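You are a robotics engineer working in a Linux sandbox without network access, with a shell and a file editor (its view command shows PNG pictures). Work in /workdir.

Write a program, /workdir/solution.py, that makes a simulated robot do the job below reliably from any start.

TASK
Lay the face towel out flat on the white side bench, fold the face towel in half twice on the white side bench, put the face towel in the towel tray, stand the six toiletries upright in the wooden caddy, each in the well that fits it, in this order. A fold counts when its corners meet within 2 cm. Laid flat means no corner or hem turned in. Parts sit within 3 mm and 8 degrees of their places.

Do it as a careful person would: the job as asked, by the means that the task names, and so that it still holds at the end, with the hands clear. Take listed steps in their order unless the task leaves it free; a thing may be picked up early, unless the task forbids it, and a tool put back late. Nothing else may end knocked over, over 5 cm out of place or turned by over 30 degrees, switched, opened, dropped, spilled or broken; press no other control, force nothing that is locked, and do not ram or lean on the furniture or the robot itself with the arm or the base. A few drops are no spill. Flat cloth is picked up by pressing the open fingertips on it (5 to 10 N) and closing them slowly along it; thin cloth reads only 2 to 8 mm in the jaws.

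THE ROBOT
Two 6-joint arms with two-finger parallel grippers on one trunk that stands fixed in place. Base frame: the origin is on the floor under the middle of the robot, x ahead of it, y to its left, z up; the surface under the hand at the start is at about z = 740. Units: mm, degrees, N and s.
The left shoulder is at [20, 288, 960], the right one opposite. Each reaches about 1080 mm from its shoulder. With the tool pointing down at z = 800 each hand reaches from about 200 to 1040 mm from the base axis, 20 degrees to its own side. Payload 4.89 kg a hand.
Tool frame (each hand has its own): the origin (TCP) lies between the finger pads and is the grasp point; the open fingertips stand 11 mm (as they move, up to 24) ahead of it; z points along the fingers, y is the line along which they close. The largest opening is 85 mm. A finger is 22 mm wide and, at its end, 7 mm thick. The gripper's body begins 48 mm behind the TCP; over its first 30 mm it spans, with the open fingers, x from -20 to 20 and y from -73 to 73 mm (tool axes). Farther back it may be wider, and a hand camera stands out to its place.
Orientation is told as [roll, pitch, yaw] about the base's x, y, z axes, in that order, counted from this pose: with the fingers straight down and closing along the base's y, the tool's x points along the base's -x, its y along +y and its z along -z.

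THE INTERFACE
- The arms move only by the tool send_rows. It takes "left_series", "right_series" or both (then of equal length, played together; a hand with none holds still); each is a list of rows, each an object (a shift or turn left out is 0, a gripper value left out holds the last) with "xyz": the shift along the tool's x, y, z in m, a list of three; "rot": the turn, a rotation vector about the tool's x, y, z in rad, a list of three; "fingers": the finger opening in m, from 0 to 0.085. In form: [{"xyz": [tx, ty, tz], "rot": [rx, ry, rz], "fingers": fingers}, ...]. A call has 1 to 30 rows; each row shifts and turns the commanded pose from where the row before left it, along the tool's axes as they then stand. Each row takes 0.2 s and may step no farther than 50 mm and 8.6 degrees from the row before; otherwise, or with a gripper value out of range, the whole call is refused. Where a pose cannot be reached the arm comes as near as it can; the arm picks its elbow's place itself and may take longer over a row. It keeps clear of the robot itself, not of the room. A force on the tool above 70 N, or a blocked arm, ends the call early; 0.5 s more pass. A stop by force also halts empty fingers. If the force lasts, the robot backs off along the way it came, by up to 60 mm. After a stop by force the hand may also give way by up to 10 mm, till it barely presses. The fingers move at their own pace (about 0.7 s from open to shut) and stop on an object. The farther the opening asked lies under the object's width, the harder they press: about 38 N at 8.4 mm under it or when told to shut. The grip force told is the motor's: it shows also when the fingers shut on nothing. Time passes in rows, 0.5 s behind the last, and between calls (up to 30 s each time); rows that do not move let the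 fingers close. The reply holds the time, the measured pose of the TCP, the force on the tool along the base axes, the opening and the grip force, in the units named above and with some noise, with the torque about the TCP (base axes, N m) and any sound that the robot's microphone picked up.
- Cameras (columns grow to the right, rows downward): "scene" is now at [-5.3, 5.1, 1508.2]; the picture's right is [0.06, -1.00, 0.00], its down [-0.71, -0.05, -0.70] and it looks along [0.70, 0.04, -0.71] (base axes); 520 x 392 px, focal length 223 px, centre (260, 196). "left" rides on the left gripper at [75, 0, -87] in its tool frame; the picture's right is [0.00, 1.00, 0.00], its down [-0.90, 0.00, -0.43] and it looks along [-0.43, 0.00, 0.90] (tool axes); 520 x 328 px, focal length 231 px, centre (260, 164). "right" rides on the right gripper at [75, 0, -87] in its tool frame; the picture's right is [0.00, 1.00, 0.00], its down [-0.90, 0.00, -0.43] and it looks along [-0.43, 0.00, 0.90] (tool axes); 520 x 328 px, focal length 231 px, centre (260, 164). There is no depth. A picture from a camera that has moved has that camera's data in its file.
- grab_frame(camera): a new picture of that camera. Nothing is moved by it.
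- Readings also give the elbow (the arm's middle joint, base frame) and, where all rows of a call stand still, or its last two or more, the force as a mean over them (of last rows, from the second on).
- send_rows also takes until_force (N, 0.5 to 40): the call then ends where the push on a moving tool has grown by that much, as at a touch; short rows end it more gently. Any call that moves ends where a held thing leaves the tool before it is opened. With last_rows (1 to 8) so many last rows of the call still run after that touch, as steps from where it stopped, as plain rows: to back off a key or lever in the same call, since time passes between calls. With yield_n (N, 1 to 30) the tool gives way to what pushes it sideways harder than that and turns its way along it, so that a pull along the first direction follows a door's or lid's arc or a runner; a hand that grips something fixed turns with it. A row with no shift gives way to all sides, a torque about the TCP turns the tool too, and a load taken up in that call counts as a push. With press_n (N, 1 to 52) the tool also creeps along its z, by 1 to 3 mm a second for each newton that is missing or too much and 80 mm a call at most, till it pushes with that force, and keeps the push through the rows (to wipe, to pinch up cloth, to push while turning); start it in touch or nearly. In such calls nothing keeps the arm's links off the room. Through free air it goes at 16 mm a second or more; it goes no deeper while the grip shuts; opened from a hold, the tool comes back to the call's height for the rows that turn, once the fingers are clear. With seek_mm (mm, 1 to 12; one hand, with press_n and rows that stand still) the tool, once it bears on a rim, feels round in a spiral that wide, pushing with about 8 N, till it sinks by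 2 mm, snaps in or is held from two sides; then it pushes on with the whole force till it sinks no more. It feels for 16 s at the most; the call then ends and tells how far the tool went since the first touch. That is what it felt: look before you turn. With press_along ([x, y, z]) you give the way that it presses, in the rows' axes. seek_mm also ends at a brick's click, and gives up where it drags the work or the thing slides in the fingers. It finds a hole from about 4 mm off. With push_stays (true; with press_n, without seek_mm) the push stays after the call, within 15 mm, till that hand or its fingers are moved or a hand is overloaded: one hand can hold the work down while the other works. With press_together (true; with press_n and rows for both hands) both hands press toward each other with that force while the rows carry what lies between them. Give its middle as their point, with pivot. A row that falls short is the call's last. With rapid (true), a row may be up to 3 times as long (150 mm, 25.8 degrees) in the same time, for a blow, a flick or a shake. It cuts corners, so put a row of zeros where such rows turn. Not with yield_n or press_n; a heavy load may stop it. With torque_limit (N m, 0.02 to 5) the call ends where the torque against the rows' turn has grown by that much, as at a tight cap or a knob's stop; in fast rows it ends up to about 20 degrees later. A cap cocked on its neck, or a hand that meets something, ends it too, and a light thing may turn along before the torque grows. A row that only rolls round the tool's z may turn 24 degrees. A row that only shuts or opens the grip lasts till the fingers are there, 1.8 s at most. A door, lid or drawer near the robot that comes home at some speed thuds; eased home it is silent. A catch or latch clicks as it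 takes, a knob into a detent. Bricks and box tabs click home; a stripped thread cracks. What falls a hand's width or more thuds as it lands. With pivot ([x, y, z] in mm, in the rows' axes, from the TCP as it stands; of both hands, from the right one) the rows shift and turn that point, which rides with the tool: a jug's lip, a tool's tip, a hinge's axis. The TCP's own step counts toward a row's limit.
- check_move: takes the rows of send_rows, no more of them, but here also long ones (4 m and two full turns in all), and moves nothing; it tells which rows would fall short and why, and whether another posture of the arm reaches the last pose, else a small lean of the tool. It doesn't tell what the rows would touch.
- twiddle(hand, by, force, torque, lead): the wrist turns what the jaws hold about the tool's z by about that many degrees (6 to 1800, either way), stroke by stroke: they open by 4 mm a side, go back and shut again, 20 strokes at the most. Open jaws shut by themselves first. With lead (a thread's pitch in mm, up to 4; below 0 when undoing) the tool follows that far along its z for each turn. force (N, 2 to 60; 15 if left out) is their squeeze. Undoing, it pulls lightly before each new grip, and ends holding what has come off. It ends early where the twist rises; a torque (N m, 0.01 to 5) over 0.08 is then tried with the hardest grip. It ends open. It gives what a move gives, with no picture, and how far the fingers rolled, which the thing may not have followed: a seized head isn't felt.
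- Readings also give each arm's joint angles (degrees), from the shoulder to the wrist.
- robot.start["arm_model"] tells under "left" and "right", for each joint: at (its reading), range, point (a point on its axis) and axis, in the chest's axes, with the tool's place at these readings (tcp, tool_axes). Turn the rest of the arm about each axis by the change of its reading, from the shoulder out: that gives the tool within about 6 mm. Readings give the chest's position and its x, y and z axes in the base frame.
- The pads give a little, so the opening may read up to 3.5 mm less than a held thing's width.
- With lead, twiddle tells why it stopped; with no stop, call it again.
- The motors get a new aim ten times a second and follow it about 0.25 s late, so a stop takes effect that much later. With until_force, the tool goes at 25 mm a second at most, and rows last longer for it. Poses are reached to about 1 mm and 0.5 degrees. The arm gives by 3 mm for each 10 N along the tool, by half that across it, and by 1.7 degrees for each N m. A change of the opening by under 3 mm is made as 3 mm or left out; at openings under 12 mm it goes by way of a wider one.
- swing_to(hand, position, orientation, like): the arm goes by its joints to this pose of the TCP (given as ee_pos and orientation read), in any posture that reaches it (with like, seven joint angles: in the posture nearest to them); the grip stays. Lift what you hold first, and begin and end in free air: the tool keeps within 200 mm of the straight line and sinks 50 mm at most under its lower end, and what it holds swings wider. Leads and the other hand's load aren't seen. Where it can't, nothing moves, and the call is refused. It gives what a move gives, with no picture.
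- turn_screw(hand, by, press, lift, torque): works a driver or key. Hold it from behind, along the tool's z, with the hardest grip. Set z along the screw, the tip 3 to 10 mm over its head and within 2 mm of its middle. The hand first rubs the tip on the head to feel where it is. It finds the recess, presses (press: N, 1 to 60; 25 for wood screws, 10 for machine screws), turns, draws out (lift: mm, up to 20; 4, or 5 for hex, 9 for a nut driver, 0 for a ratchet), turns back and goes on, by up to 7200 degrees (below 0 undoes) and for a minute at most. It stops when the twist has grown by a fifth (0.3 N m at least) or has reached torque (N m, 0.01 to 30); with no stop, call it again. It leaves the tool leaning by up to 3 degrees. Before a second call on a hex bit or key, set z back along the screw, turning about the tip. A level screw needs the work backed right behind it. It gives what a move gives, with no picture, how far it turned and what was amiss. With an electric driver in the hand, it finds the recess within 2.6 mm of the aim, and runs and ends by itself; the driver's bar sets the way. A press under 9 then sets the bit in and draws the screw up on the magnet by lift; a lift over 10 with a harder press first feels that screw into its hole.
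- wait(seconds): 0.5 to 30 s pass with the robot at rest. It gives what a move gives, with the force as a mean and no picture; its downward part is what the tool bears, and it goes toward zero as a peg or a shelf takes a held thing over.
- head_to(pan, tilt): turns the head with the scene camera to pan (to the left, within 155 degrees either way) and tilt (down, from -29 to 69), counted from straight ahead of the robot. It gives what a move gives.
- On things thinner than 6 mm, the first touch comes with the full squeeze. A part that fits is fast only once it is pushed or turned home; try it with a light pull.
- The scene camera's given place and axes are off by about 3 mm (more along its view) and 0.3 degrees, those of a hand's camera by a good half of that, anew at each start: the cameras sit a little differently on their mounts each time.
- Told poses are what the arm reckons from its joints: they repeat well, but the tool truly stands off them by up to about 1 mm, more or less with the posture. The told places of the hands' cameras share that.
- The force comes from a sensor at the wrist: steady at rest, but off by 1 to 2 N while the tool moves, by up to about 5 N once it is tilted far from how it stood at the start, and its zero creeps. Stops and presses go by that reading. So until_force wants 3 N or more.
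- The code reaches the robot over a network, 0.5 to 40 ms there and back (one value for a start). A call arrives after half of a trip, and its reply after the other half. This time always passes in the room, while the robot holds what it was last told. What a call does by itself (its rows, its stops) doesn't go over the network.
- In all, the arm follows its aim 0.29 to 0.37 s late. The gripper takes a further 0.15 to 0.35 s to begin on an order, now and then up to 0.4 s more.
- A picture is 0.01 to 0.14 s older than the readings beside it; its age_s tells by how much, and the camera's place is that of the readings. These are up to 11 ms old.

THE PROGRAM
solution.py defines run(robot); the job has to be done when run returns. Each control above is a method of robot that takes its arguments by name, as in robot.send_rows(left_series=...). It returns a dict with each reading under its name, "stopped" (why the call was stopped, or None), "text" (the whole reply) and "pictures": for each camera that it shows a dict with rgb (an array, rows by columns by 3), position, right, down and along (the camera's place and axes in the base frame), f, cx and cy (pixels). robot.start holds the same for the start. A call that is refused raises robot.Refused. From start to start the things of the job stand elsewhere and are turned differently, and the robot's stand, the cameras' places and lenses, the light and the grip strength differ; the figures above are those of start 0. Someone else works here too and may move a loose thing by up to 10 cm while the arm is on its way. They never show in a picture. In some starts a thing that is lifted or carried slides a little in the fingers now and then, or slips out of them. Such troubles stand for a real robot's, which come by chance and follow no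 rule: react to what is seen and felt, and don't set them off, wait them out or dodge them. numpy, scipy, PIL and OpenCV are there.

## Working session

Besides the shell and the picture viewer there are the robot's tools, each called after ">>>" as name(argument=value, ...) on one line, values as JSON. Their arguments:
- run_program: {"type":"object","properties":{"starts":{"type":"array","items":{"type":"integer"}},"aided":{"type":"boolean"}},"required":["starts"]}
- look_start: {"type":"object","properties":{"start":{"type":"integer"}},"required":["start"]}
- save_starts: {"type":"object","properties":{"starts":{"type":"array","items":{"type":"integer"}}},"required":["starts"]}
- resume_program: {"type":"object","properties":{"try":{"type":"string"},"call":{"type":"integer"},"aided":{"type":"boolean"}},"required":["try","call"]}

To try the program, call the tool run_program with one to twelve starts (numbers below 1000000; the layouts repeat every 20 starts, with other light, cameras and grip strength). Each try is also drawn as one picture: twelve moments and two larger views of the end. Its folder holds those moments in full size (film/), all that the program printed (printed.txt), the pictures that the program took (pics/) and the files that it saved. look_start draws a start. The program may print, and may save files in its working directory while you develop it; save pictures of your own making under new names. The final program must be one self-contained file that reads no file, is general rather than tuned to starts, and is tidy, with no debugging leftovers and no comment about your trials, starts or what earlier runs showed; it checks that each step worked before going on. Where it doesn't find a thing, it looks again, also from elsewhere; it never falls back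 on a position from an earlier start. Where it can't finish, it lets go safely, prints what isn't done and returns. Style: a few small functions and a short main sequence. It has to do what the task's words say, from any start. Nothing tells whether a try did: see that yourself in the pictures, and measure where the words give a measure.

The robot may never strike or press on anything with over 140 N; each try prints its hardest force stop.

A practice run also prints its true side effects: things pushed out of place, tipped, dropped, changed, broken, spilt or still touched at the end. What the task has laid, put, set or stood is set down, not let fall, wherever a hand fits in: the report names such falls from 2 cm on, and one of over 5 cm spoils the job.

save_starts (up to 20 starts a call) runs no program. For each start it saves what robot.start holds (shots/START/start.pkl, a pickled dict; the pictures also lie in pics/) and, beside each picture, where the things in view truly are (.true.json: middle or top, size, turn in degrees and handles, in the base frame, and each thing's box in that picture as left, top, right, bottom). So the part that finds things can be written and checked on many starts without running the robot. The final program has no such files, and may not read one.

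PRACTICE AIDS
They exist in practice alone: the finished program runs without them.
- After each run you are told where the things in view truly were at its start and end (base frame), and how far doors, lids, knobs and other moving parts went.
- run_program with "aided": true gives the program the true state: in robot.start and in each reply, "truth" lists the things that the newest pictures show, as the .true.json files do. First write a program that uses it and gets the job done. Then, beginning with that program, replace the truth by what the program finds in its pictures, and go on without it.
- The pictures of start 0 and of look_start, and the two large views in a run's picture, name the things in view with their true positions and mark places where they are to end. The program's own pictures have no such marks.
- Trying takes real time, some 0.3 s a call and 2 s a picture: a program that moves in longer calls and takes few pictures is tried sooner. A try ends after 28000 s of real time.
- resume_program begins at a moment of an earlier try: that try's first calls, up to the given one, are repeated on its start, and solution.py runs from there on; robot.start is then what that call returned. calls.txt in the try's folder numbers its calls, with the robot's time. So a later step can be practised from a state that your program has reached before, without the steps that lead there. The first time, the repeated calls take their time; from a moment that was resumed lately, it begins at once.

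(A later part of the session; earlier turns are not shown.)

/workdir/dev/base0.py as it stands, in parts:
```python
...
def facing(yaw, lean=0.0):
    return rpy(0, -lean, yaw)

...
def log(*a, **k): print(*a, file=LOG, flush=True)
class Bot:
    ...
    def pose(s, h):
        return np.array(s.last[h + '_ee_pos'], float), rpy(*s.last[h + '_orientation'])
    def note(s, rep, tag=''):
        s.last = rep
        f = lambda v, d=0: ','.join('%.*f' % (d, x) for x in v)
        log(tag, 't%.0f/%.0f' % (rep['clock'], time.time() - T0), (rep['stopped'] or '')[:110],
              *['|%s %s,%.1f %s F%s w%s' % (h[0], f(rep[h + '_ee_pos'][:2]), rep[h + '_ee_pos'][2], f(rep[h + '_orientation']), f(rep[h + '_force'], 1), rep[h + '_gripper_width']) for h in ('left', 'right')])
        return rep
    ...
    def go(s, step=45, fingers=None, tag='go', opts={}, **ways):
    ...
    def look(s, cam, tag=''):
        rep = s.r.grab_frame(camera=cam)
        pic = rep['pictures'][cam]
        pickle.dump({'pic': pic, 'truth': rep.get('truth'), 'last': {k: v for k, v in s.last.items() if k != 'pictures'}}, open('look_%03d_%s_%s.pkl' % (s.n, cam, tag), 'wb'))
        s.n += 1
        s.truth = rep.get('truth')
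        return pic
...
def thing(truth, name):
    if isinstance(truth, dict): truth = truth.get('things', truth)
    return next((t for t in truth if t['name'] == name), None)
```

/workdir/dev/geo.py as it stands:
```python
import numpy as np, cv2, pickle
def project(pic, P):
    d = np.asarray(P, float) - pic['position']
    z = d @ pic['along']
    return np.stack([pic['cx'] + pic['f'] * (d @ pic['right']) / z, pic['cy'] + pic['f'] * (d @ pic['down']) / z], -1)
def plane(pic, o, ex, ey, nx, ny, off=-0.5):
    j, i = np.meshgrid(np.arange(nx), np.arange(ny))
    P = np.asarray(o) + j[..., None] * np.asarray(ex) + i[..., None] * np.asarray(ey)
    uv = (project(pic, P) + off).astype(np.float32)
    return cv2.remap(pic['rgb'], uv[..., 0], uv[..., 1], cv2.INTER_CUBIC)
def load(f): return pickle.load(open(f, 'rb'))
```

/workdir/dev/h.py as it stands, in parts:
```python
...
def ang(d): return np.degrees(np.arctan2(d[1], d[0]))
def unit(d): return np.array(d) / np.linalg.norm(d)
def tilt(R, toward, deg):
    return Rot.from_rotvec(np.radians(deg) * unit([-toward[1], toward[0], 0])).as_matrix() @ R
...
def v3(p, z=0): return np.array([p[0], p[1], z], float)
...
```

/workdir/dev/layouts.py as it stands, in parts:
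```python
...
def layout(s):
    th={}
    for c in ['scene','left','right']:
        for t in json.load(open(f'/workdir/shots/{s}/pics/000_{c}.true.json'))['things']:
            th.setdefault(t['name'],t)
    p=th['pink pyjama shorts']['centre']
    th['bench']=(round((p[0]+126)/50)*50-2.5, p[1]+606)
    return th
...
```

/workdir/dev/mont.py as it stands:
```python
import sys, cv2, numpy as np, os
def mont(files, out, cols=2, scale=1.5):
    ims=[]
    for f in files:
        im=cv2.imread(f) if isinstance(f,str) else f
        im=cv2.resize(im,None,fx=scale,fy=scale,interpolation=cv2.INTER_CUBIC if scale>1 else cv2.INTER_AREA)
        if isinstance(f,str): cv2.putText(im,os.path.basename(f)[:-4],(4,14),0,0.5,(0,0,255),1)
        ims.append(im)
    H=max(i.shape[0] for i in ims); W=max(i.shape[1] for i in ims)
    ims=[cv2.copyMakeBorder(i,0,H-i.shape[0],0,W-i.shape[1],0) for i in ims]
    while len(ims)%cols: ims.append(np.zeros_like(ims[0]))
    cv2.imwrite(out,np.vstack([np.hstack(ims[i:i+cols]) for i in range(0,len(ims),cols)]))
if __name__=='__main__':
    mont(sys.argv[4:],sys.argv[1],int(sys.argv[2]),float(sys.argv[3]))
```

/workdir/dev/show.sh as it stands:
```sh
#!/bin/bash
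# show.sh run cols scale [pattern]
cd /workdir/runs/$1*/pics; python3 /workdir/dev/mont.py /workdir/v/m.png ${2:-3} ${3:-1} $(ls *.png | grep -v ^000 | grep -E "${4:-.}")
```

View /workdir/v/m.png

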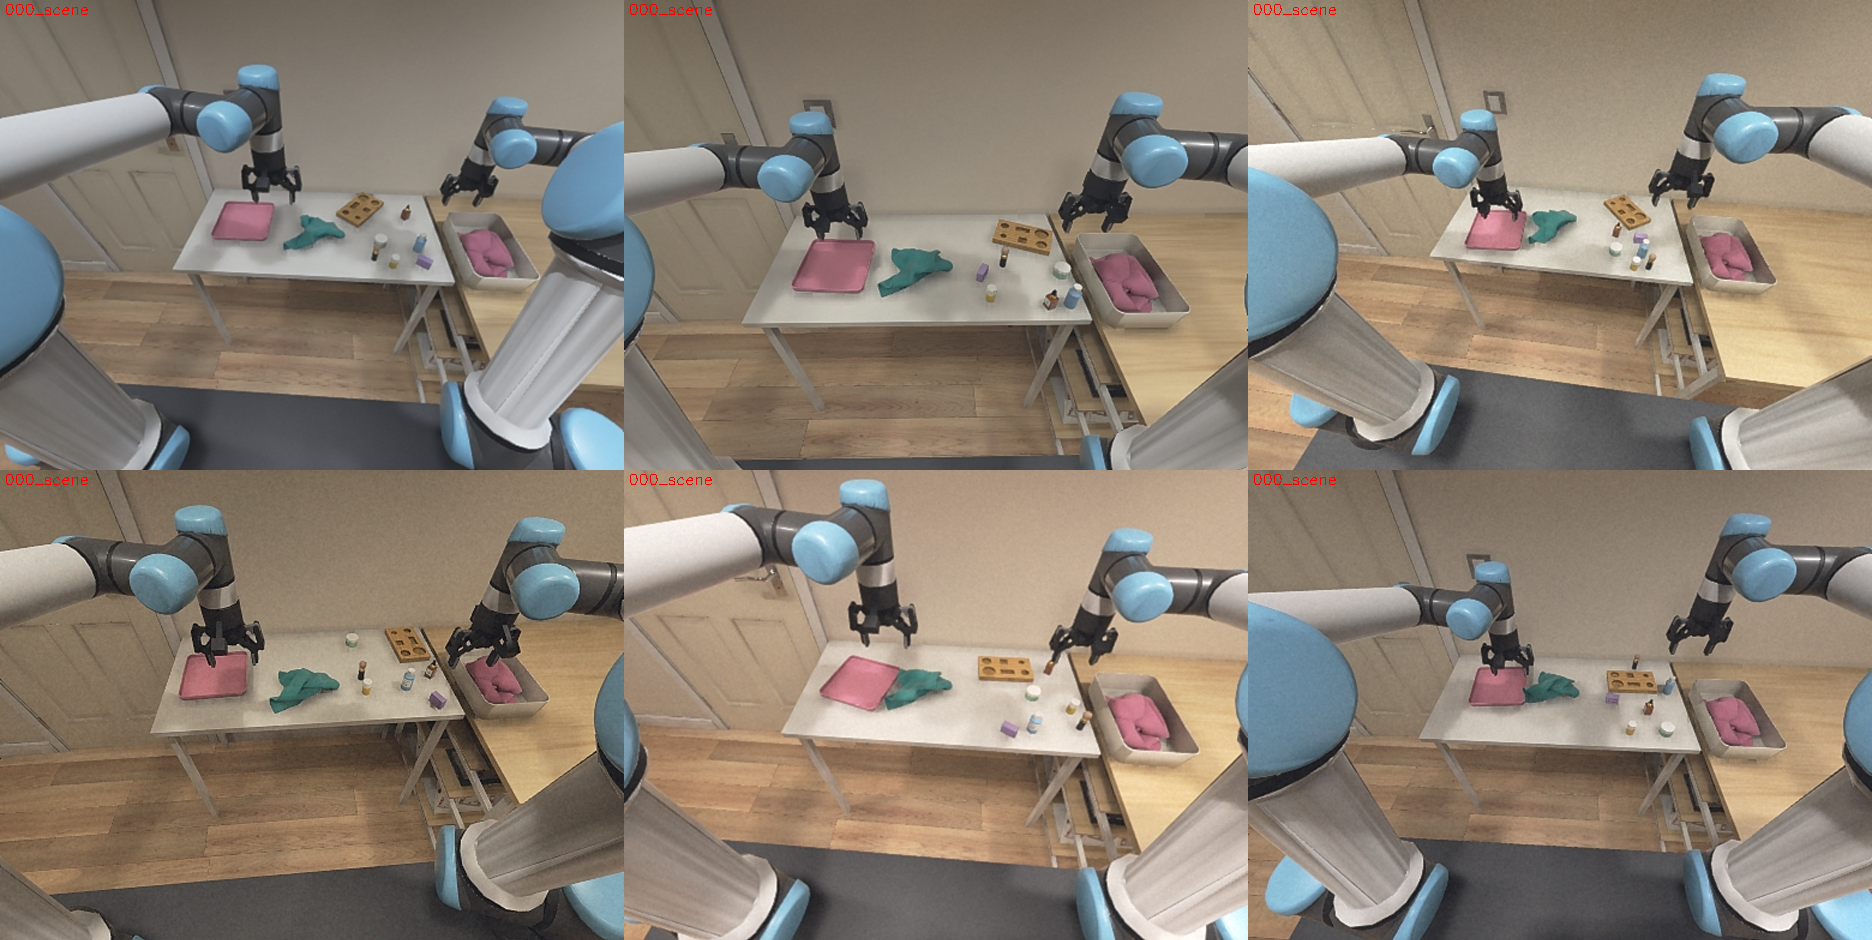

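```bash
cd /workdir/dev; cat > e9.py <<'EOF'
def run(robot):
    b = Bot(robot)
    T = robot.start['truth']
    cad = thing(T, 'wooden caddy'); tow = thing(T, 'face towel')
    c = np.array(cad['centre'][:2])
    x = min(tow['centre'][0] - 20, 740); y = tow['centre'][1]
    b.go(left=[([x, y + 130, 1080], facing(0, -10))], right=[([x, y - 330, 1080], facing(0, -10))])
    b.look('left', 'sv'); b.look('right', 'sv'); b.look('scene', 'sv')
    b.go(left=[([600, 450, 1050], facing(0))])
    base = np.array([60, -420.]); d = unit(c - base); far = np.linalg.norm(c - base)
    for yaw in (0, 90, -90):
        R = facing(ang(d) + yaw)
        if far > 840: R = tilt(R, -d, (far - 840) / 4)
        aim = v3(c, 762) - R @ np.array([0, 0, 130.])
        b.go(right=[(aim, R)]); log('target', aim.round(1))
        b.look('right', 'caddy')
        b.note(robot.wait(seconds=0.5), 'wait')
    for name in ['toner bottle','face oil bottle','mask brush','mask jar','wrapped face soap','balm stick']:
        t = thing(T, name) or thing(b.truth, name)
        if t is None: continue
        c = np.array(t['centre'][:2]); d = unit(c - base); far = np.linalg.norm(c - base)
        R = facing(ang(d), max(0, (far - 840) / 4))
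        aim = v3(c, 790) - R @ np.array([0, 0, 90.])
        b.go(right=[(aim, R)]); log('target', aim.round(1))
        b.look('right', name.replace(' ', '-'))
    b.note(robot.send_rows(right_series=[{}]), 'zero')
    b.note(robot.wait(seconds=1), 'wait')
EOF
cat base0.py h.py e9.py > ../solution.py
```

```text
(no output)
```

>>> run_program(starts=[0,3,8,10], aided=true)

```text
start 0: the program ran to its end; ended at 30 s after 28 calls; force stops 0; side effects: none; picture: runs/011_start0/film.png
truly, at the start (base frame, mm): face towel middle [755.0, 33.0, 764.0], its own corners [[835.0, 60.0, 752.0], [758.0, 10.0, 743.0], [824.0, 15.0, 755.0], [662.0, 151.0, 743.0]], 22% lying open; towel tray top [813.0, 336.0, 744.0], turned -90.0 degrees; wooden caddy middle [914.0, -158.0, 751.0], turned 141.0 degrees; toner bottle middle [694.0, -362.0, 782.0], turned 114.0 degrees; face oil bottle middle [873.0, -344.0, 777.0], turned 35.0 degrees; mask brush middle [637.0, -190.0, 779.0], turned -2.0 degrees; mask jar middle [715.0, -221.0, 758.0], turned -31.0 degrees; wrapped face soap middle [618.0, -365.0, 759.0], turned 55.0 degrees; balm stick middle [608.0, -255.0, 767.0], turned 39.0 degrees; pink pyjama shorts middle [671.0, -566.0, 781.0], its own corners (two of the hem, then the upper outer ends) [[627.0, -551.0, 745.0], [635.0, -662.0, 746.0], [748.0, -666.0, 745.0], [770.0, -537.0, 747.0]], the middle of its top edge [699.0, -632.0, 745.0], 17% lying open; washing basket middle [675.0, -586.0, 780.0], turned -90.0 degrees
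truly, at the end (base frame, mm): face towel middle [755.0, 33.0, 764.0], its own corners [[835.0, 60.0, 752.0], [758.0, 10.0, 743.0], [824.0, 15.0, 755.0], [662.0, 151.0, 743.0]], 22% lying open; white side bench top [798.0, 40.0, 740.0], turned 90.0 degrees; towel tray top [813.0, 336.0, 744.0], turned -90.0 degrees; wooden caddy middle [914.0, -158.0, 751.0], turned 141.0 degrees; toner bottle middle [694.0, -362.0, 782.0], turned 114.0 degrees; face oil bottle middle [873.0, -344.0, 777.0], turned 35.0 degrees; mask brush middle [637.0, -190.0, 779.0], turned -2.0 degrees; mask jar middle [715.0, -221.0, 758.0], turned -31.0 degrees; wrapped face soap middle [618.0, -365.0, 759.0], turned 55.0 degrees; balm stick middle [608.0, -255.0, 767.0], turned 39.0 degrees; pink pyjama shorts middle [671.0, -566.0, 781.0], its own corners (two of the hem, then the upper outer ends) [[627.0, -551.0, 745.0], [635.0, -662.0, 746.0], [748.0, -666.0, 745.0], [770.0, -537.0, 747.0]], the middle of its top edge [699.0, -632.0, 745.0], 17% lying open; washing basket middle [675.0, -586.0, 780.0], turned -90.0 degrees; towel tray middle [813.0, 336.0, 751.0], turned -90.0 degrees
truly, parts that move: light switch rocker turns from -7 (shut) to 7 (open) degrees: 7 at the start, 7 to 7 on the way, 7 at the end

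start 3: the program ran to its end; ended at 31 s after 28 calls; force stops 0; side effects: none; picture: runs/011_start3/film.png
truly, at the start (base frame, mm): face towel middle [696.0, 48.0, 763.0], its own corners [[782.0, 131.0, 745.0], [707.0, 14.0, 744.0], [763.0, 14.0, 758.0], [584.0, 152.0, 743.0]], 24% lying open; towel tray top [715.0, 317.0, 744.0], turned -93.0 degrees; wooden caddy middle [845.0, -333.0, 751.0], turned 69.0 degrees; toner bottle middle [554.0, -411.0, 782.0], turned 21.0 degrees; face oil bottle middle [548.0, -347.0, 777.0], turned -160.0 degrees; mask brush middle [714.0, -237.0, 779.0], turned -75.0 degrees; mask jar middle [673.0, -420.0, 758.0], turned 98.0 degrees; wrapped face soap middle [665.0, -162.0, 759.0], turned 151.0 degrees; balm stick middle [576.0, -176.0, 767.0], turned 95.0 degrees; towel tray middle [715.0, 317.0, 751.0], turned -93.0 degrees; pink pyjama shorts middle [621.0, -566.0, 781.0], its own corners (two of the hem, then the upper outer ends) [[577.0, -551.0, 745.0], [585.0, -662.0, 746.0], [698.0, -666.0, 745.0], [721.0, -537.0, 747.0]], the middle of its top edge [649.0, -632.0, 745.0], 17% lying open; washing basket middle [625.0, -586.0, 780.0], turned -90.0 degrees; light switch rocker middle [985.0, 350.0, 1143.0], turned to 7.0 degrees (shut -7.0, open 7.0)
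truly, at the end (base frame, mm): face towel middle [696.0, 48.0, 763.0], its own corners [[782.0, 131.0, 745.0], [707.0, 14.0, 744.0], [763.0, 14.0, 758.0], [584.0, 152.0, 743.0]], 24% lying open; towel tray top [715.0, 317.0, 744.0], turned -93.0 degrees; wooden caddy middle [845.0, -333.0, 751.0], turned 69.0 degrees; toner bottle middle [554.0, -411.0, 782.0], turned 21.0 degrees; face oil bottle middle [548.0, -347.0, 777.0], turned -160.0 degrees; mask brush middle [714.0, -237.0, 779.0], turned -75.0 degrees; mask jar middle [673.0, -420.0, 758.0], turned 98.0 degrees; wrapped face soap middle [665.0, -162.0, 759.0], turned 151.0 degrees; balm stick middle [576.0, -176.0, 767.0], turned 95.0 degrees; towel tray middle [715.0, 317.0, 751.0], turned -93.0 degrees; pink pyjama shorts middle [621.0, -566.0, 781.0], its own corners (two of the hem, then the upper outer ends) [[577.0, -551.0, 745.0], [585.0, -662.0, 746.0], [698.0, -666.0, 745.0], [721.0, -537.0, 747.0]], the middle of its top edge [649.0, -632.0, 745.0], 17% lying open; light switch rocker middle [985.0, 350.0, 1143.0], turned to 7.0 degrees (shut -7.0, open 7.0); washing basket middle [625.0, -586.0, 780.0], turned -90.0 degrees
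truly, parts that move: light switch rocker turns from -7 (shut) to 7 (open) degrees: 7 at the start, 7 to 7 on the way, 7 at the end

start 8: the program ran to its end; ended at 32 s after 28 calls; force stops 0; side effects: none; picture: runs/011_start8/film.png
truly, at the start (base frame, mm): face towel middle [775.0, 135.0, 766.0], its own corners [[825.0, 199.0, 778.0], [783.0, 115.0, 743.0], [836.0, 153.0, 764.0], [658.0, 213.0, 744.0]], 23% lying open; white side bench top [798.0, 90.0, 740.0], turned 90.0 degrees; towel tray top [718.0, 363.0, 744.0], turned -86.0 degrees; wooden caddy middle [902.0, -191.0, 751.0], turned 33.0 degrees; toner bottle middle [655.0, -235.0, 782.0], turned 24.0 degrees; face oil bottle middle [752.0, -140.0, 777.0], turned 67.0 degrees; mask brush middle [595.0, -255.0, 779.0], turned -64.0 degrees; mask jar middle [658.0, -133.0, 758.0], turned -148.0 degrees; wrapped face soap middle [729.0, -235.0, 759.0], turned -87.0 degrees; balm stick middle [588.0, -201.0, 767.0], turned 93.0 degrees; towel tray middle [718.0, 363.0, 751.0], turned -86.0 degrees; pink pyjama shorts middle [671.0, -516.0, 781.0], its own corners (two of the hem, then the upper outer ends) [[627.0, -501.0, 745.0], [635.0, -612.0, 746.0], [748.0, -616.0, 745.0], [770.0, -487.0, 747.0]], the middle of its top edge [699.0, -582.0, 745.0], 17% lying open
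truly, at the end (base frame, mm): face towel middle [775.0, 135.0, 766.0], its own corners [[825.0, 199.0, 778.0], [783.0, 115.0, 743.0], [836.0, 153.0, 764.0], [658.0, 213.0, 744.0]], 23% lying open; white side bench top [798.0, 90.0, 740.0], turned 90.0 degrees; towel tray top [718.0, 363.0, 744.0], turned -86.0 degrees; wooden caddy middle [902.0, -191.0, 751.0], turned 33.0 degrees; toner bottle middle [655.0, -235.0, 782.0], turned 24.0 degrees; face oil bottle middle [752.0, -140.0, 777.0], turned 67.0 degrees; mask brush middle [595.0, -255.0, 779.0], turned -64.0 degrees; mask jar middle [658.0, -133.0, 758.0], turned -148.0 degrees; wrapped face soap middle [729.0, -235.0, 759.0], turned -87.0 degrees; balm stick middle [588.0, -201.0, 767.0], turned 93.0 degrees; towel tray middle [718.0, 363.0, 751.0], turned -86.0 degrees; pink pyjama shorts middle [671.0, -516.0, 781.0], its own corners (two of the hem, then the upper outer ends) [[627.0, -501.0, 745.0], [635.0, -612.0, 746.0], [748.0, -616.0, 745.0], [770.0, -487.0, 747.0]], the middle of its top edge [699.0, -582.0, 745.0], 17% lying open; washing basket middle [675.0, -536.0, 780.0], turned -90.0 degrees; light switch rocker middle [1036.0, 400.0, 1143.0], turned to 7.0 degrees (shut -7.0, open 7.0)
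truly, parts that move: light switch rocker turns from -7 (shut) to 7 (open) degrees: 7 at the start, 7 to 7 on the way, 7 at the end

start 10: the program ran to its end; ended at 34 s after 28 calls; force stops 0; side effects: none; picture: runs/011_start10/film.png
truly, at the start (base frame, mm): face towel middle [755.0, -46.0, 762.0], its own corners [[835.0, 39.0, 744.0], [767.0, -82.0, 743.0], [831.0, -65.0, 751.0], [647.0, 58.0, 743.0]], 24% lying open; white side bench top [848.0, -60.0, 740.0], turned 90.0 degrees; towel tray top [842.0, 270.0, 744.0], turned -88.0 degrees; wooden caddy middle [968.0, -467.0, 751.0], turned 4.0 degrees; toner bottle middle [734.0, -399.0, 782.0], turned -139.0 degrees; face oil bottle middle [786.0, -501.0, 777.0], turned -141.0 degrees; mask brush middle [792.0, -250.0, 779.0], turned 4.0 degrees; mask jar middle [998.0, -251.0, 758.0], turned -150.0 degrees; wrapped face soap middle [650.0, -478.0, 759.0], turned 25.0 degrees; balm stick middle [721.0, -255.0, 767.0], turned 110.0 degrees; pink pyjama shorts middle [721.0, -666.0, 781.0], its own corners (two of the hem, then the upper outer ends) [[677.0, -651.0, 745.0], [685.0, -762.0, 746.0], [798.0, -766.0, 745.0], [821.0, -637.0, 747.0]], the middle of its top edge [750.0, -732.0, 745.0], 17% lying open; washing basket middle [725.0, -686.0, 780.0], turned -90.0 degrees; towel tray middle [842.0, 270.0, 751.0], turned -88.0 degrees
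truly, at the end (base frame, mm): face towel middle [755.0, -46.0, 762.0], its own corners [[835.0, 39.0, 744.0], [767.0, -82.0, 743.0], [831.0, -65.0, 751.0], [647.0, 58.0, 743.0]], 24% lying open; white side bench top [848.0, -60.0, 740.0], turned 90.0 degrees; towel tray top [842.0, 270.0, 744.0], turned -88.0 degrees; wooden caddy middle [968.0, -467.0, 751.0], turned 4.0 degrees; toner bottle middle [734.0, -399.0, 782.0], turned -139.0 degrees; face oil bottle middle [786.0, -501.0, 777.0], turned -141.0 degrees; mask brush middle [792.0, -250.0, 779.0], turned 4.0 degrees; mask jar middle [998.0, -251.0, 758.0], turned -150.0 degrees; wrapped face soap middle [650.0, -478.0, 759.0], turned 25.0 degrees; balm stick middle [721.0, -255.0, 767.0], turned 110.0 degrees; towel tray middle [842.0, 270.0, 751.0], turned -88.0 degrees; washing basket middle [725.0, -686.0, 780.0], turned -90.0 degrees
truly, parts that move: light switch rocker turns from -7 (shut) to 7 (open) degrees: 7 at the start, 7 to 7 on the way, 7 at the end; brown carton left top flap turns from 90 (shut) to 0 (open) degrees: 0 at the start, 0 to 0 on the way, 0 at the end; brown carton left wall turns from 90 (shut) to 0 (open) degrees: 2 at the start, 2 to 2 on the way, 2 at the end
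```

```bash
cd /workdir/runs; ls; cat 012*/log.txt | cut -c1-200; ls -l --time-style=full-iso 01[1-4]*/log.txt
```

```text
002_start0
003_start3
004_start3
005_start3
006_start3
007_start3
008_start3
009_start3
010_start3
011_start0
011_start10
011_start3
011_start8
-rw-r--r-- 1 agent agent 1903 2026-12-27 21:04:50.761160358 +0000 011_start0/log.txt
-rw-r--r-- 1 agent agent 1918 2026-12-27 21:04:55.037837619 +0000 011_start10/log.txt
-rw-r--r-- 1 agent agent 1871 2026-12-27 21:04:51.376051615 +0000 011_start3/log.txt
-rw-r--r-- 1 agent agent 1911 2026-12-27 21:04:54.771699031 +0000 011_start8/log.txtcat: '012*/log.txt': No such file or directory
```

```bash
cd /workdir/runs; cat 011_start3/log.txt | sed 's/|l [^|]*//' | cut -c1-160; tail -qn1 011*/log.txt | cut -c1-20; bash ../dev/show.sh 011_start3 3 1.2
```

```text
go t2/2  |r 676,-282,1080.4 -0,10,-0 F0.3,-0.7,0.4 w85.1
go t4/7  |r 676,-282,1080.0 0,10,0 F-0.2,-0.6,0.5 w85.1
go t6/9  |r 845,-333,892.4 -0,0,6 F-0.1,0.0,0.9 w85.1
target [ 845. -333.  892.]
wait t7/11  |r 845,-333,891.7 -0,0,6 F-0.5,-0.3,0.3 w85.1
go t10/15  |r 845,-333,891.9 0,0,96 F-0.4,-0.5,0.8 w85.1
target [ 845. -333.  892.]
wait t10/16  |r 845,-333,892.0 0,0,96 F-0.4,-0.2,0.5 w85.1
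go t16/22  |r 845,-333,892.0 0,0,-83 F-0.1,0.1,0.5 w85.1
target [ 845. -333.  892.]
wait t16/24  |r 845,-333,892.1 0,0,-83 F-0.3,-0.2,0.6 w85.1
go t19/27  |r 554,-411,878.8 0,-0,1 F-0.4,-0.1,0.6 w85.1
target [ 554. -411.  880.]
go t20/29  |r 548,-347,879.6 -0,0,8 F-0.1,-0.1,0.2 w85.1
target [ 548. -347.  880.]
go t23/32  |r 714,-236,880.4 0,0,16 F-0.3,-0.3,0.5 w85.1
target [ 714. -237.  880.]
go t26/36  |r 673,-420,879.5 0,0,0 F-0.4,0.1,0.2 w85.1
target [ 673. -420.  880.]
go t28/39  |r 666,-161,880.5 0,0,23 F0.0,0.1,-0.1 w85.1
target [ 665. -162.  880.]
go t29/42  |r 576,-176,880.1 -0,-0,25 F0.2,0.3,0.5 w85.1
target [ 576. -176.  880.]
zero t30/44  |r 576,-176,880.2 -0,-0,25 F-0.1,0.1,0.7 w85.1
wait t31/45  |r 576,-176,880.2 -0,-0,25 F0.0,-0.1,0.1 w85.1
wait t30/44  |l 600,
wait t34/49  |l 601,
wait t31/45  |l 600,
wait t32/48  |l 600,
```

View /workdir/v/m.png

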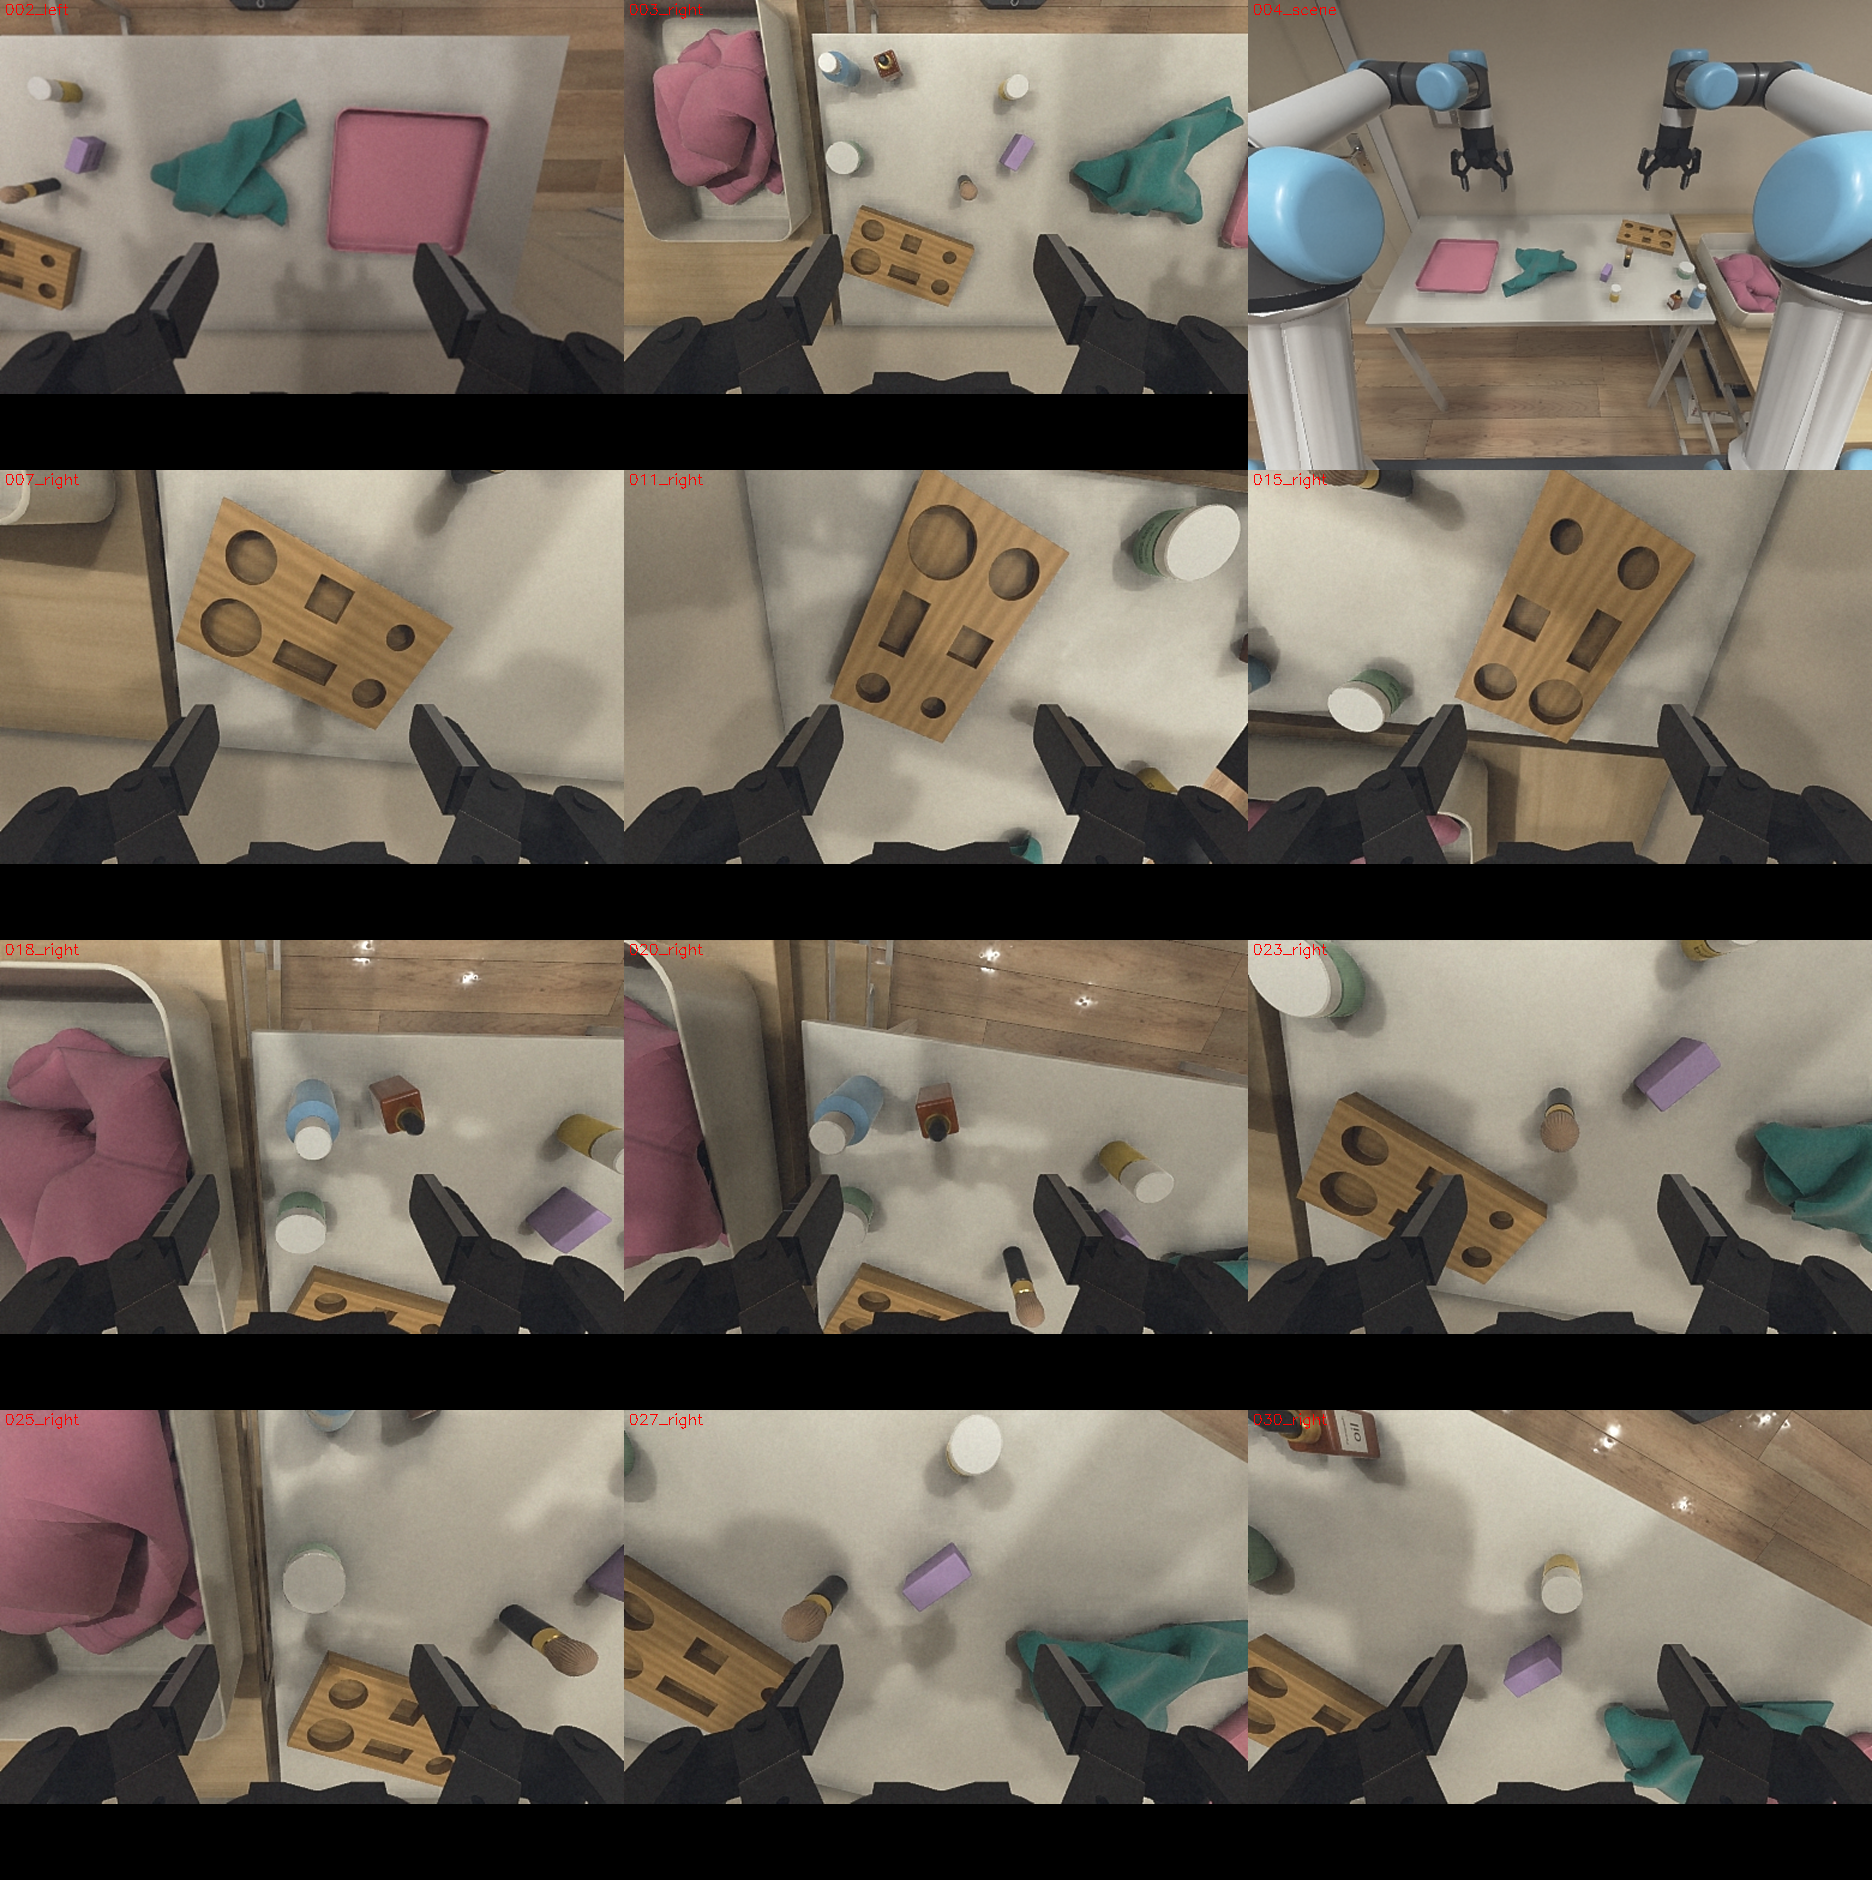

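```bash
cd /workdir/dev; cat > z1.py <<'EOF'
import glob, numpy as np, cv2
from geo import *; from mont import mont; from layouts import *
ims=[]
for name in ITEMS:
    c=[]
    for f in sorted(glob.glob('/workdir/runs/011_*/look_*right*.pkl')):
        s=int(f.split('start')[1].split('/')[0]); t=layout(s)[name]; pic=load(f)['pic']
        P=np.array(t['centre']); d=P-pic['position']; uv=project(pic,P); dist=np.linalg.norm(d)
        if 45<uv[0]<475 and 40<uv[1]<190:
            el=np.degrees(np.arcsin(-d[2]/dist)); c.append((dist*(1+el/40),f,P,dist,el))
    c.sort(key=lambda x:x[0])
    for _,f,P,dist,el in c[:4]:
        pic=load(f)['pic']; a=(P-pic['position'])/dist; ex=np.cross(a,[0,0,1.]); ex/=np.linalg.norm(ex); ey=np.cross(a,ex)
        k=0.33; im=plane(pic,P-ex*k*150-ey*k*150,ex*k,ey*k,300,300)[...,::-1].copy()
        cv2.putText(im,'%d el%d'%(dist,el),(3,14),0,.5,(0,0,255)); ims.append(im)
mont(ims,'/workdir/v/m.png',8,0.8)
EOF
python3 z1.py
```

```text
(no output)
```

View /workdir/v/m.png

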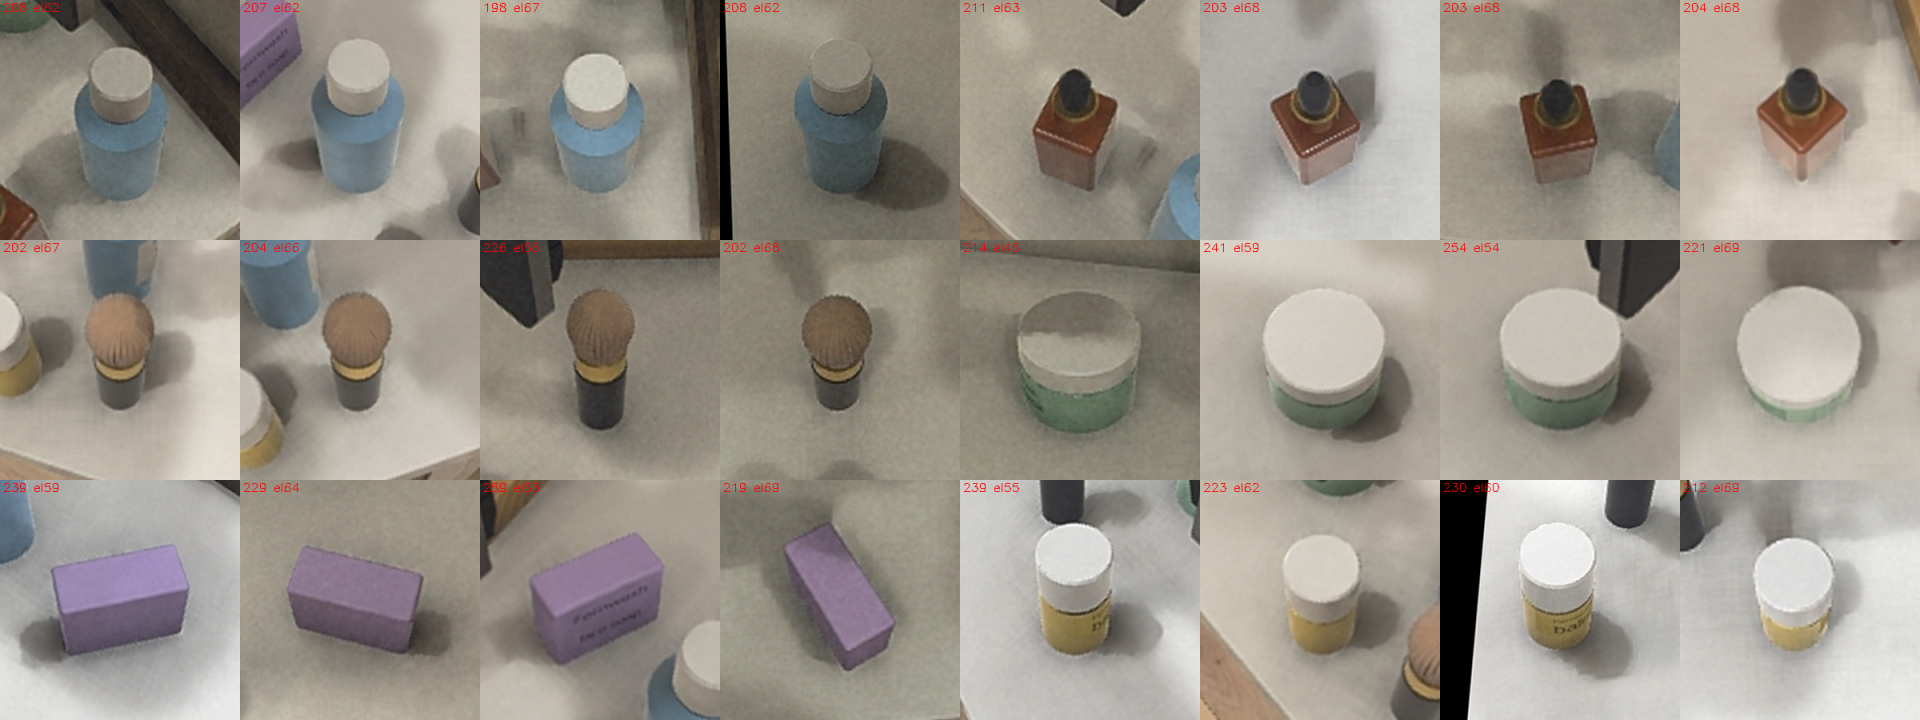

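```bash
cd /workdir/dev; python3 -c "
import pickle
s=pickle.load(open('../shots/3/start.pkl','rb'))
print([k for k in s]); m=s['arm_model']['right']
print(m if not isinstance(m,dict) else '\n'.join(str((k,v)) for k,v in m.items()))
print(s['right_ee_pos'],s['right_orientation'],s['right_joint angles'],s['right_elbow'])
import glob
for f in sorted(glob.glob('../runs/011_start10/look*right*'))[:5]:
    l=pickle.load(open(f,'rb'))['last']; print(l['right_ee_pos'],l['right_orientation'],l['right_joint angles'])
"; cat ../runs/011_start10/log.txt | sed 's/|l [^|]*//' | cut -c1-100 | head -12
```

```text
['stopped', 'text', 'clock', 'left_ee_pos', 'left_orientation', 'left_force', 'left_torque', 'left_gripper_width', 'left_grip_force', 'left_joint angles', 'left_elbow', 'right_ee_pos', 'right_orientation', 'right_force', 'right_torque', 'right_gripper_width', 'right_grip_force', 'right_joint angles', 'right_elbow', 'chest position', 'chest axes', 'head pan, tilt', 'pictures', 'arm_model']
('at', [-9.56, 0.87, 0.0, 104.95, 105.86, 89.92, -9.51])
('range', [[-170.0, 170.0], [-95.0, 112.0], [0.0, 0.0], [2.0, 164.0], [-66.0, 273.0], [-170.0, 170.0], [-175.0, 175.0]])
('point', [[60.0, -420.0, 0.0], [82.9, -283.9, 0.0], [82.9, -283.9, 0.0], [67.6, -414.2, 424.9], [439.5, -476.8, 318.1], [460.6, -351.6, 318.1], [559.3, -368.0, 218.1]])
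('axis', [[0.0, 0.0, 1.0], [0.166, 0.9861, 0.0], [0.0, 0.0, 0.0], [0.166, 0.9861, 0.0], [-0.166, -0.9861, 0.0], [-0.9861, 0.166, -0.0006], [0.0008, 0.0012, -1.0]])
('slides', [False, False, False, False, False, False, False])
('tcp', [559.4, -367.9, 76.1])
('tool_axes', [[-1.0, 0.0009, -0.0008], [0.0009, 1.0, 0.0012], [0.0008, 0.0012, -1.0]])
[559.6, -367.6, 1036.1] [0.1, 0.0, 0.0] [-9.6, 0.9, 0.0, 104.9, 105.9, 89.9, -9.5] [67.9, -413.8, 1384.9]
[734.2, -377.0, 1080.4] [-0.1, 10.0, 0.0] [-7.3, 30.3, 0.0, 58.3, 78.8, 91.4, -7.2]
[930.2, -463.9, 885.2] [0.0, -17.2, -3.0] [-12.5, 50.5, 0.0, 61.0, 128.5, 87.2, -9.1]
[928.8, -465.4, 886.0] [-17.4, -0.2, 87.1] [-12.7, 50.2, 0.0, 61.5, 128.8, 86.9, -99.3]
[928.8, -465.4, 885.6] [17.3, -0.1, -93.2] [-12.6, 50.2, 0.0, 61.4, 128.8, 87.3, 81.0]
[734.1, -399.7, 880.8] [0.1, 0.1, 2.1] [-9.8, 31.7, 0.0, 88.7, 120.3, 89.9, -11.9]
go t2/3  |r 734,-377,1080.4 -0,10,0 F0.8,-0.2,-0.5 w85.3
go t6/9  |r 734,-377,1080.8 -0,10,0 F0.0,-0.1,-0.6 w85.3
go t9/12  |r 930,-464,885.2 0,-17,-3 F-0.2,-0.3,-0.3 w85.3
target [ 929.4 -465.   886.1]
wait t10/14  |r 930,-464,885.4 0,-17,-3 F-0.5,0.0,0.1 w85.3
go t12/18  |r 929,-465,886.0 -17,-0,87 F-0.3,-0.1,-0.5 w85.3
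target [ 929.4 -465.   886.1]
wait t14/20  |r 929,-465,886.1 -17,-0,87 F-0.1,-0.4,0.2 w85.3
go t19/25  |r 929,-465,885.6 17,-0,-93 F0.1,0.0,-0.7 w85.3
target [ 929.4 -465.   886.1]
wait t20/27  |r 929,-465,885.6 17,-0,-93 F0.2,0.0,-0.9 w85.3
go t23/31  |r 734,-400,880.8 0,0,2 F1.2,-0.5,0.2 w85.3
```

```bash
mkdir -p /workdir/src; cd /workdir/src; cat > s0_head.py <<'EOF'
"""Lays the face towel flat, folds it twice, puts it in the tray, then fills the caddy.

Lengths are in mm, angles in degrees, places in the robot's base frame.
A pose is [x, y, z, roll, pitch, yaw].
"""
import itertools
from collections import namedtuple

import cv2
import numpy as np
from scipy.spatial.transform import Rotation

TOP = 740.0
HANDS = ('left', 'right')
SIDE = {'left': 1, 'right': -1}


class Stuck(Exception):
    """A step cannot be finished."""


# ---------------------------------------------------------------- geometry

def unit(v):
    return np.asarray(v, float) / np.linalg.norm(v)


def heading(v):
    return np.degrees(np.arctan2(v[1], v[0]))


def toward(angle):
    return np.array([np.cos(np.radians(angle)), np.sin(np.radians(angle))])


def wrap(angle, period=360):
    return (angle + period / 2) % period - period / 2


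def gap(a, b):
    return np.linalg.norm(np.subtract(a[:2], b[:2]))


def turn(pose):
    return Rotation.from_euler('xyz', pose[3:], degrees=True).as_matrix()


def tool_axes(pose):
    return turn(pose) * [-1, 1, -1]


def placed(points, pose):
    return np.asarray(points) @ turn(pose).T + pose[:3]


def upright(xy, z=TOP, yaw=0.0, pitch=0.0):
    return np.array([xy[0], xy[1], z, 0.0, pitch, yaw])


def shifted(pose, by=(0, 0), up=0.0):
    return pose + [by[0], by[1], up, 0, 0, 0]


def ring(radius, z, n=32):
    a = np.linspace(0, 2 * np.pi, n, endpoint=False)
    return np.c_[radius * np.cos(a), radius * np.sin(a), np.full(n, float(z))]


def oblong(length, width, z, corner=0.2):
    points = ring(corner, z, 16) @ turn(upright((0, 0), yaw=11.25)).T
    return points + np.sign(points) * [length / 2 - corner, width / 2 - corner, 0]


def lathe(*profile):
    return np.vstack([ring(radius, z) for radius, z in profile])


def block(length, width, height, corner=0.2):
    return np.vstack([oblong(length, width, z, corner) for z in (0, height)])


EOF
cd ../dev; cat > c1.py <<'EOF'
import glob, sys, numpy as np, cv2, pickle
sys.path.insert(0,'/workdir/src'); from s0_head import *
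from geo import *; from layouts import *
M={'toner bottle':[('blue',lathe((18,0),(18,54),(11,63))),('white',lathe((11,64),(11,84)))],
'face oil bottle':[('amber',block(28,28,46,2)),('gold',lathe((8.5,46),(8.5,55))),('black',lathe((6.5,55),(6.5,70),(3,75)))],
'mask brush':[('black',lathe((10,0),(11,36))),('gold',lathe((11,36),(10,46))),('tan',lathe((9,46),(12.5,64),(11,72),(5,78)))],
'mask jar':[('mint',lathe((24,0),(24,25))),('white',lathe((24,25),(24,36)))],
'wrapped face soap':[('lilac',block(50,22,38,1.5))],
'balm stick':[('yellow',lathe((14.5,0),(14.5,33))),('white',lathe((14.5,33),(14.5,54)))],
'wooden caddy':[('wood',block(200,118,22))],'towel tray':[('pink',block(225,225,22,15))]}
def pics():
    for s in range(20):
        st=load(f'/workdir/shots/{s}/start.pkl')
        for c in ('left','right'): yield s,c,st['pictures'][c]
    for f in sorted(glob.glob('/workdir/runs/011_*/look_*[tf]_*.pkl')):
        yield int(f.split('start')[1].split('/')[0]),f,load(f)['pic']
if __name__=='__main__':
  D={}
  for s,c,pic in pics():
    L=layout(s); lab=np.zeros(pic['rgb'].shape[:2],np.uint8); names=['none','bench']
    def fill(P,k):
        if ((P-pic['position'])@pic['along']).min()<20: return
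        cv2.fillConvexPoly(lab,np.round(cv2.convexHull((project(pic,P)-.5).astype('f'))*16).astype('i'),k,8,4)
    fill(oblong(470,975,740)+[*L['bench'],0],1)
    t=L['face towel']; fill(lathe((150,740),(120,800))+[*t['centre'][:2],0],0)
    for n in sorted([n for n in M if n in L],key=lambda n:-np.linalg.norm(np.array(L[n].get('centre',L[n].get('top')))-pic['position'])-1000*(n in('wooden caddy','towel tray'))):
        p=upright(L[n].get('centre',L[n].get('top')),740,L[n]['yaw'])
        for col,P in M[n]:
            names.append(col); fill(placed(P,p),len(names)-1)
    lab[195:]=0
    x=np.log(cv2.GaussianBlur(pic['rgb'].astype('f'),(0,0),.7)+4)
    er=lambda k:cv2.erode((lab==k).astype('u1'),np.ones((3,3)))>0
    if er(1).sum()<3000: continue
    x=x-np.median(x[er(1)],0)
    F=np.dstack([x[...,0]-x[...,1],x[...,2]-x[...,1],x.mean(2)])
    for k,n in enumerate(names):
        v=F[er(k)]
        if k and len(v)>8: D.setdefault(n,[]).append(v[np.random.randint(len(v),size=100)])
    te=(F[...,0]<-.3)&(F[...,1]>-.15)&(F[...,1]<.15)
    if te.sum()>1000: v=F[te]; D.setdefault('teal',[]).append(v[np.random.randint(len(v),size=100)])
  import matplotlib
  im=np.full((700,1400,3),255,'u1'); cols={'bench':(128,128,128),'blue':(255,100,0),'white':(200,200,200),'amber':(0,40,160),'gold':(0,160,200),'black':(0,0,0),'tan':(120,150,200),'mint':(80,220,80),'lilac':(220,80,160),'yellow':(0,230,230),'wood':(0,120,255),'pink':(160,100,255),'teal':(130,130,0)}
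  for n,v in D.items():
    v=np.vstack(v); print(n,len(v)//100,*[np.percentile(v[:,i],[5,50,95]).round(2) for i in range(3)])
    for a,b,l in v[::2]:
        cv2.circle(im,(int(350+a*330),int(250-b*330)),1,cols[n],-1); cv2.circle(im,(int(1050+a*330),int(150-l*270)),1,cols[n],-1)
  cv2.imwrite('/workdir/v/m.png',im)
EOF
sed -i '/import matplotlib/d' c1.py; python3 c1.py
```

```text
bench 79 [-0.02 -0.    0.02] [-0.02  0.    0.03] [-0.24  0.    0.14]
pink 28 [0.01 0.39 0.42] [0.02 0.14 0.17] [-0.87 -0.35 -0.12]
blue 55 [-0.25 -0.16 -0.  ] [0.   0.13 0.2 ] [-0.74 -0.36 -0.08]
lilac 50 [0.05 0.11 0.14] [0.12 0.25 0.29] [-0.76 -0.3   0.  ]
mint 37 [-0.18 -0.13 -0.04] [-0.13 -0.08 -0.02] [-0.85 -0.49 -0.22]
white 119 [-0.04 -0.01  0.03] [-0.04  0.01  0.05] [-0.37  0.06  0.21]
yellow 46 [0.03 0.1  0.14] [-0.52 -0.31 -0.1 ] [-0.83 -0.5  -0.12]
black 61 [-0.04 -0.    0.11] [-0.16  0.03  0.12] [-1.33 -1.06 -0.37]
gold 43 [-0.02  0.11  0.41] [-0.39 -0.22  0.06] [-1.27 -0.84 -0.32]
tan 36 [0.09 0.15 0.18] [-0.43 -0.13 -0.07] [-0.77 -0.42 -0.21]
teal 64 [-0.63 -0.52 -0.33] [0.   0.03 0.05] [-1.07 -0.68 -0.45]
wood 36 [0.09 0.2  0.23] [-0.36 -0.29 -0.08] [-0.99 -0.54 -0.25]
amber 40 [0.02 0.2  0.42] [-0.25 -0.05  0.02] [-1.11 -0.68 -0.19]
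```

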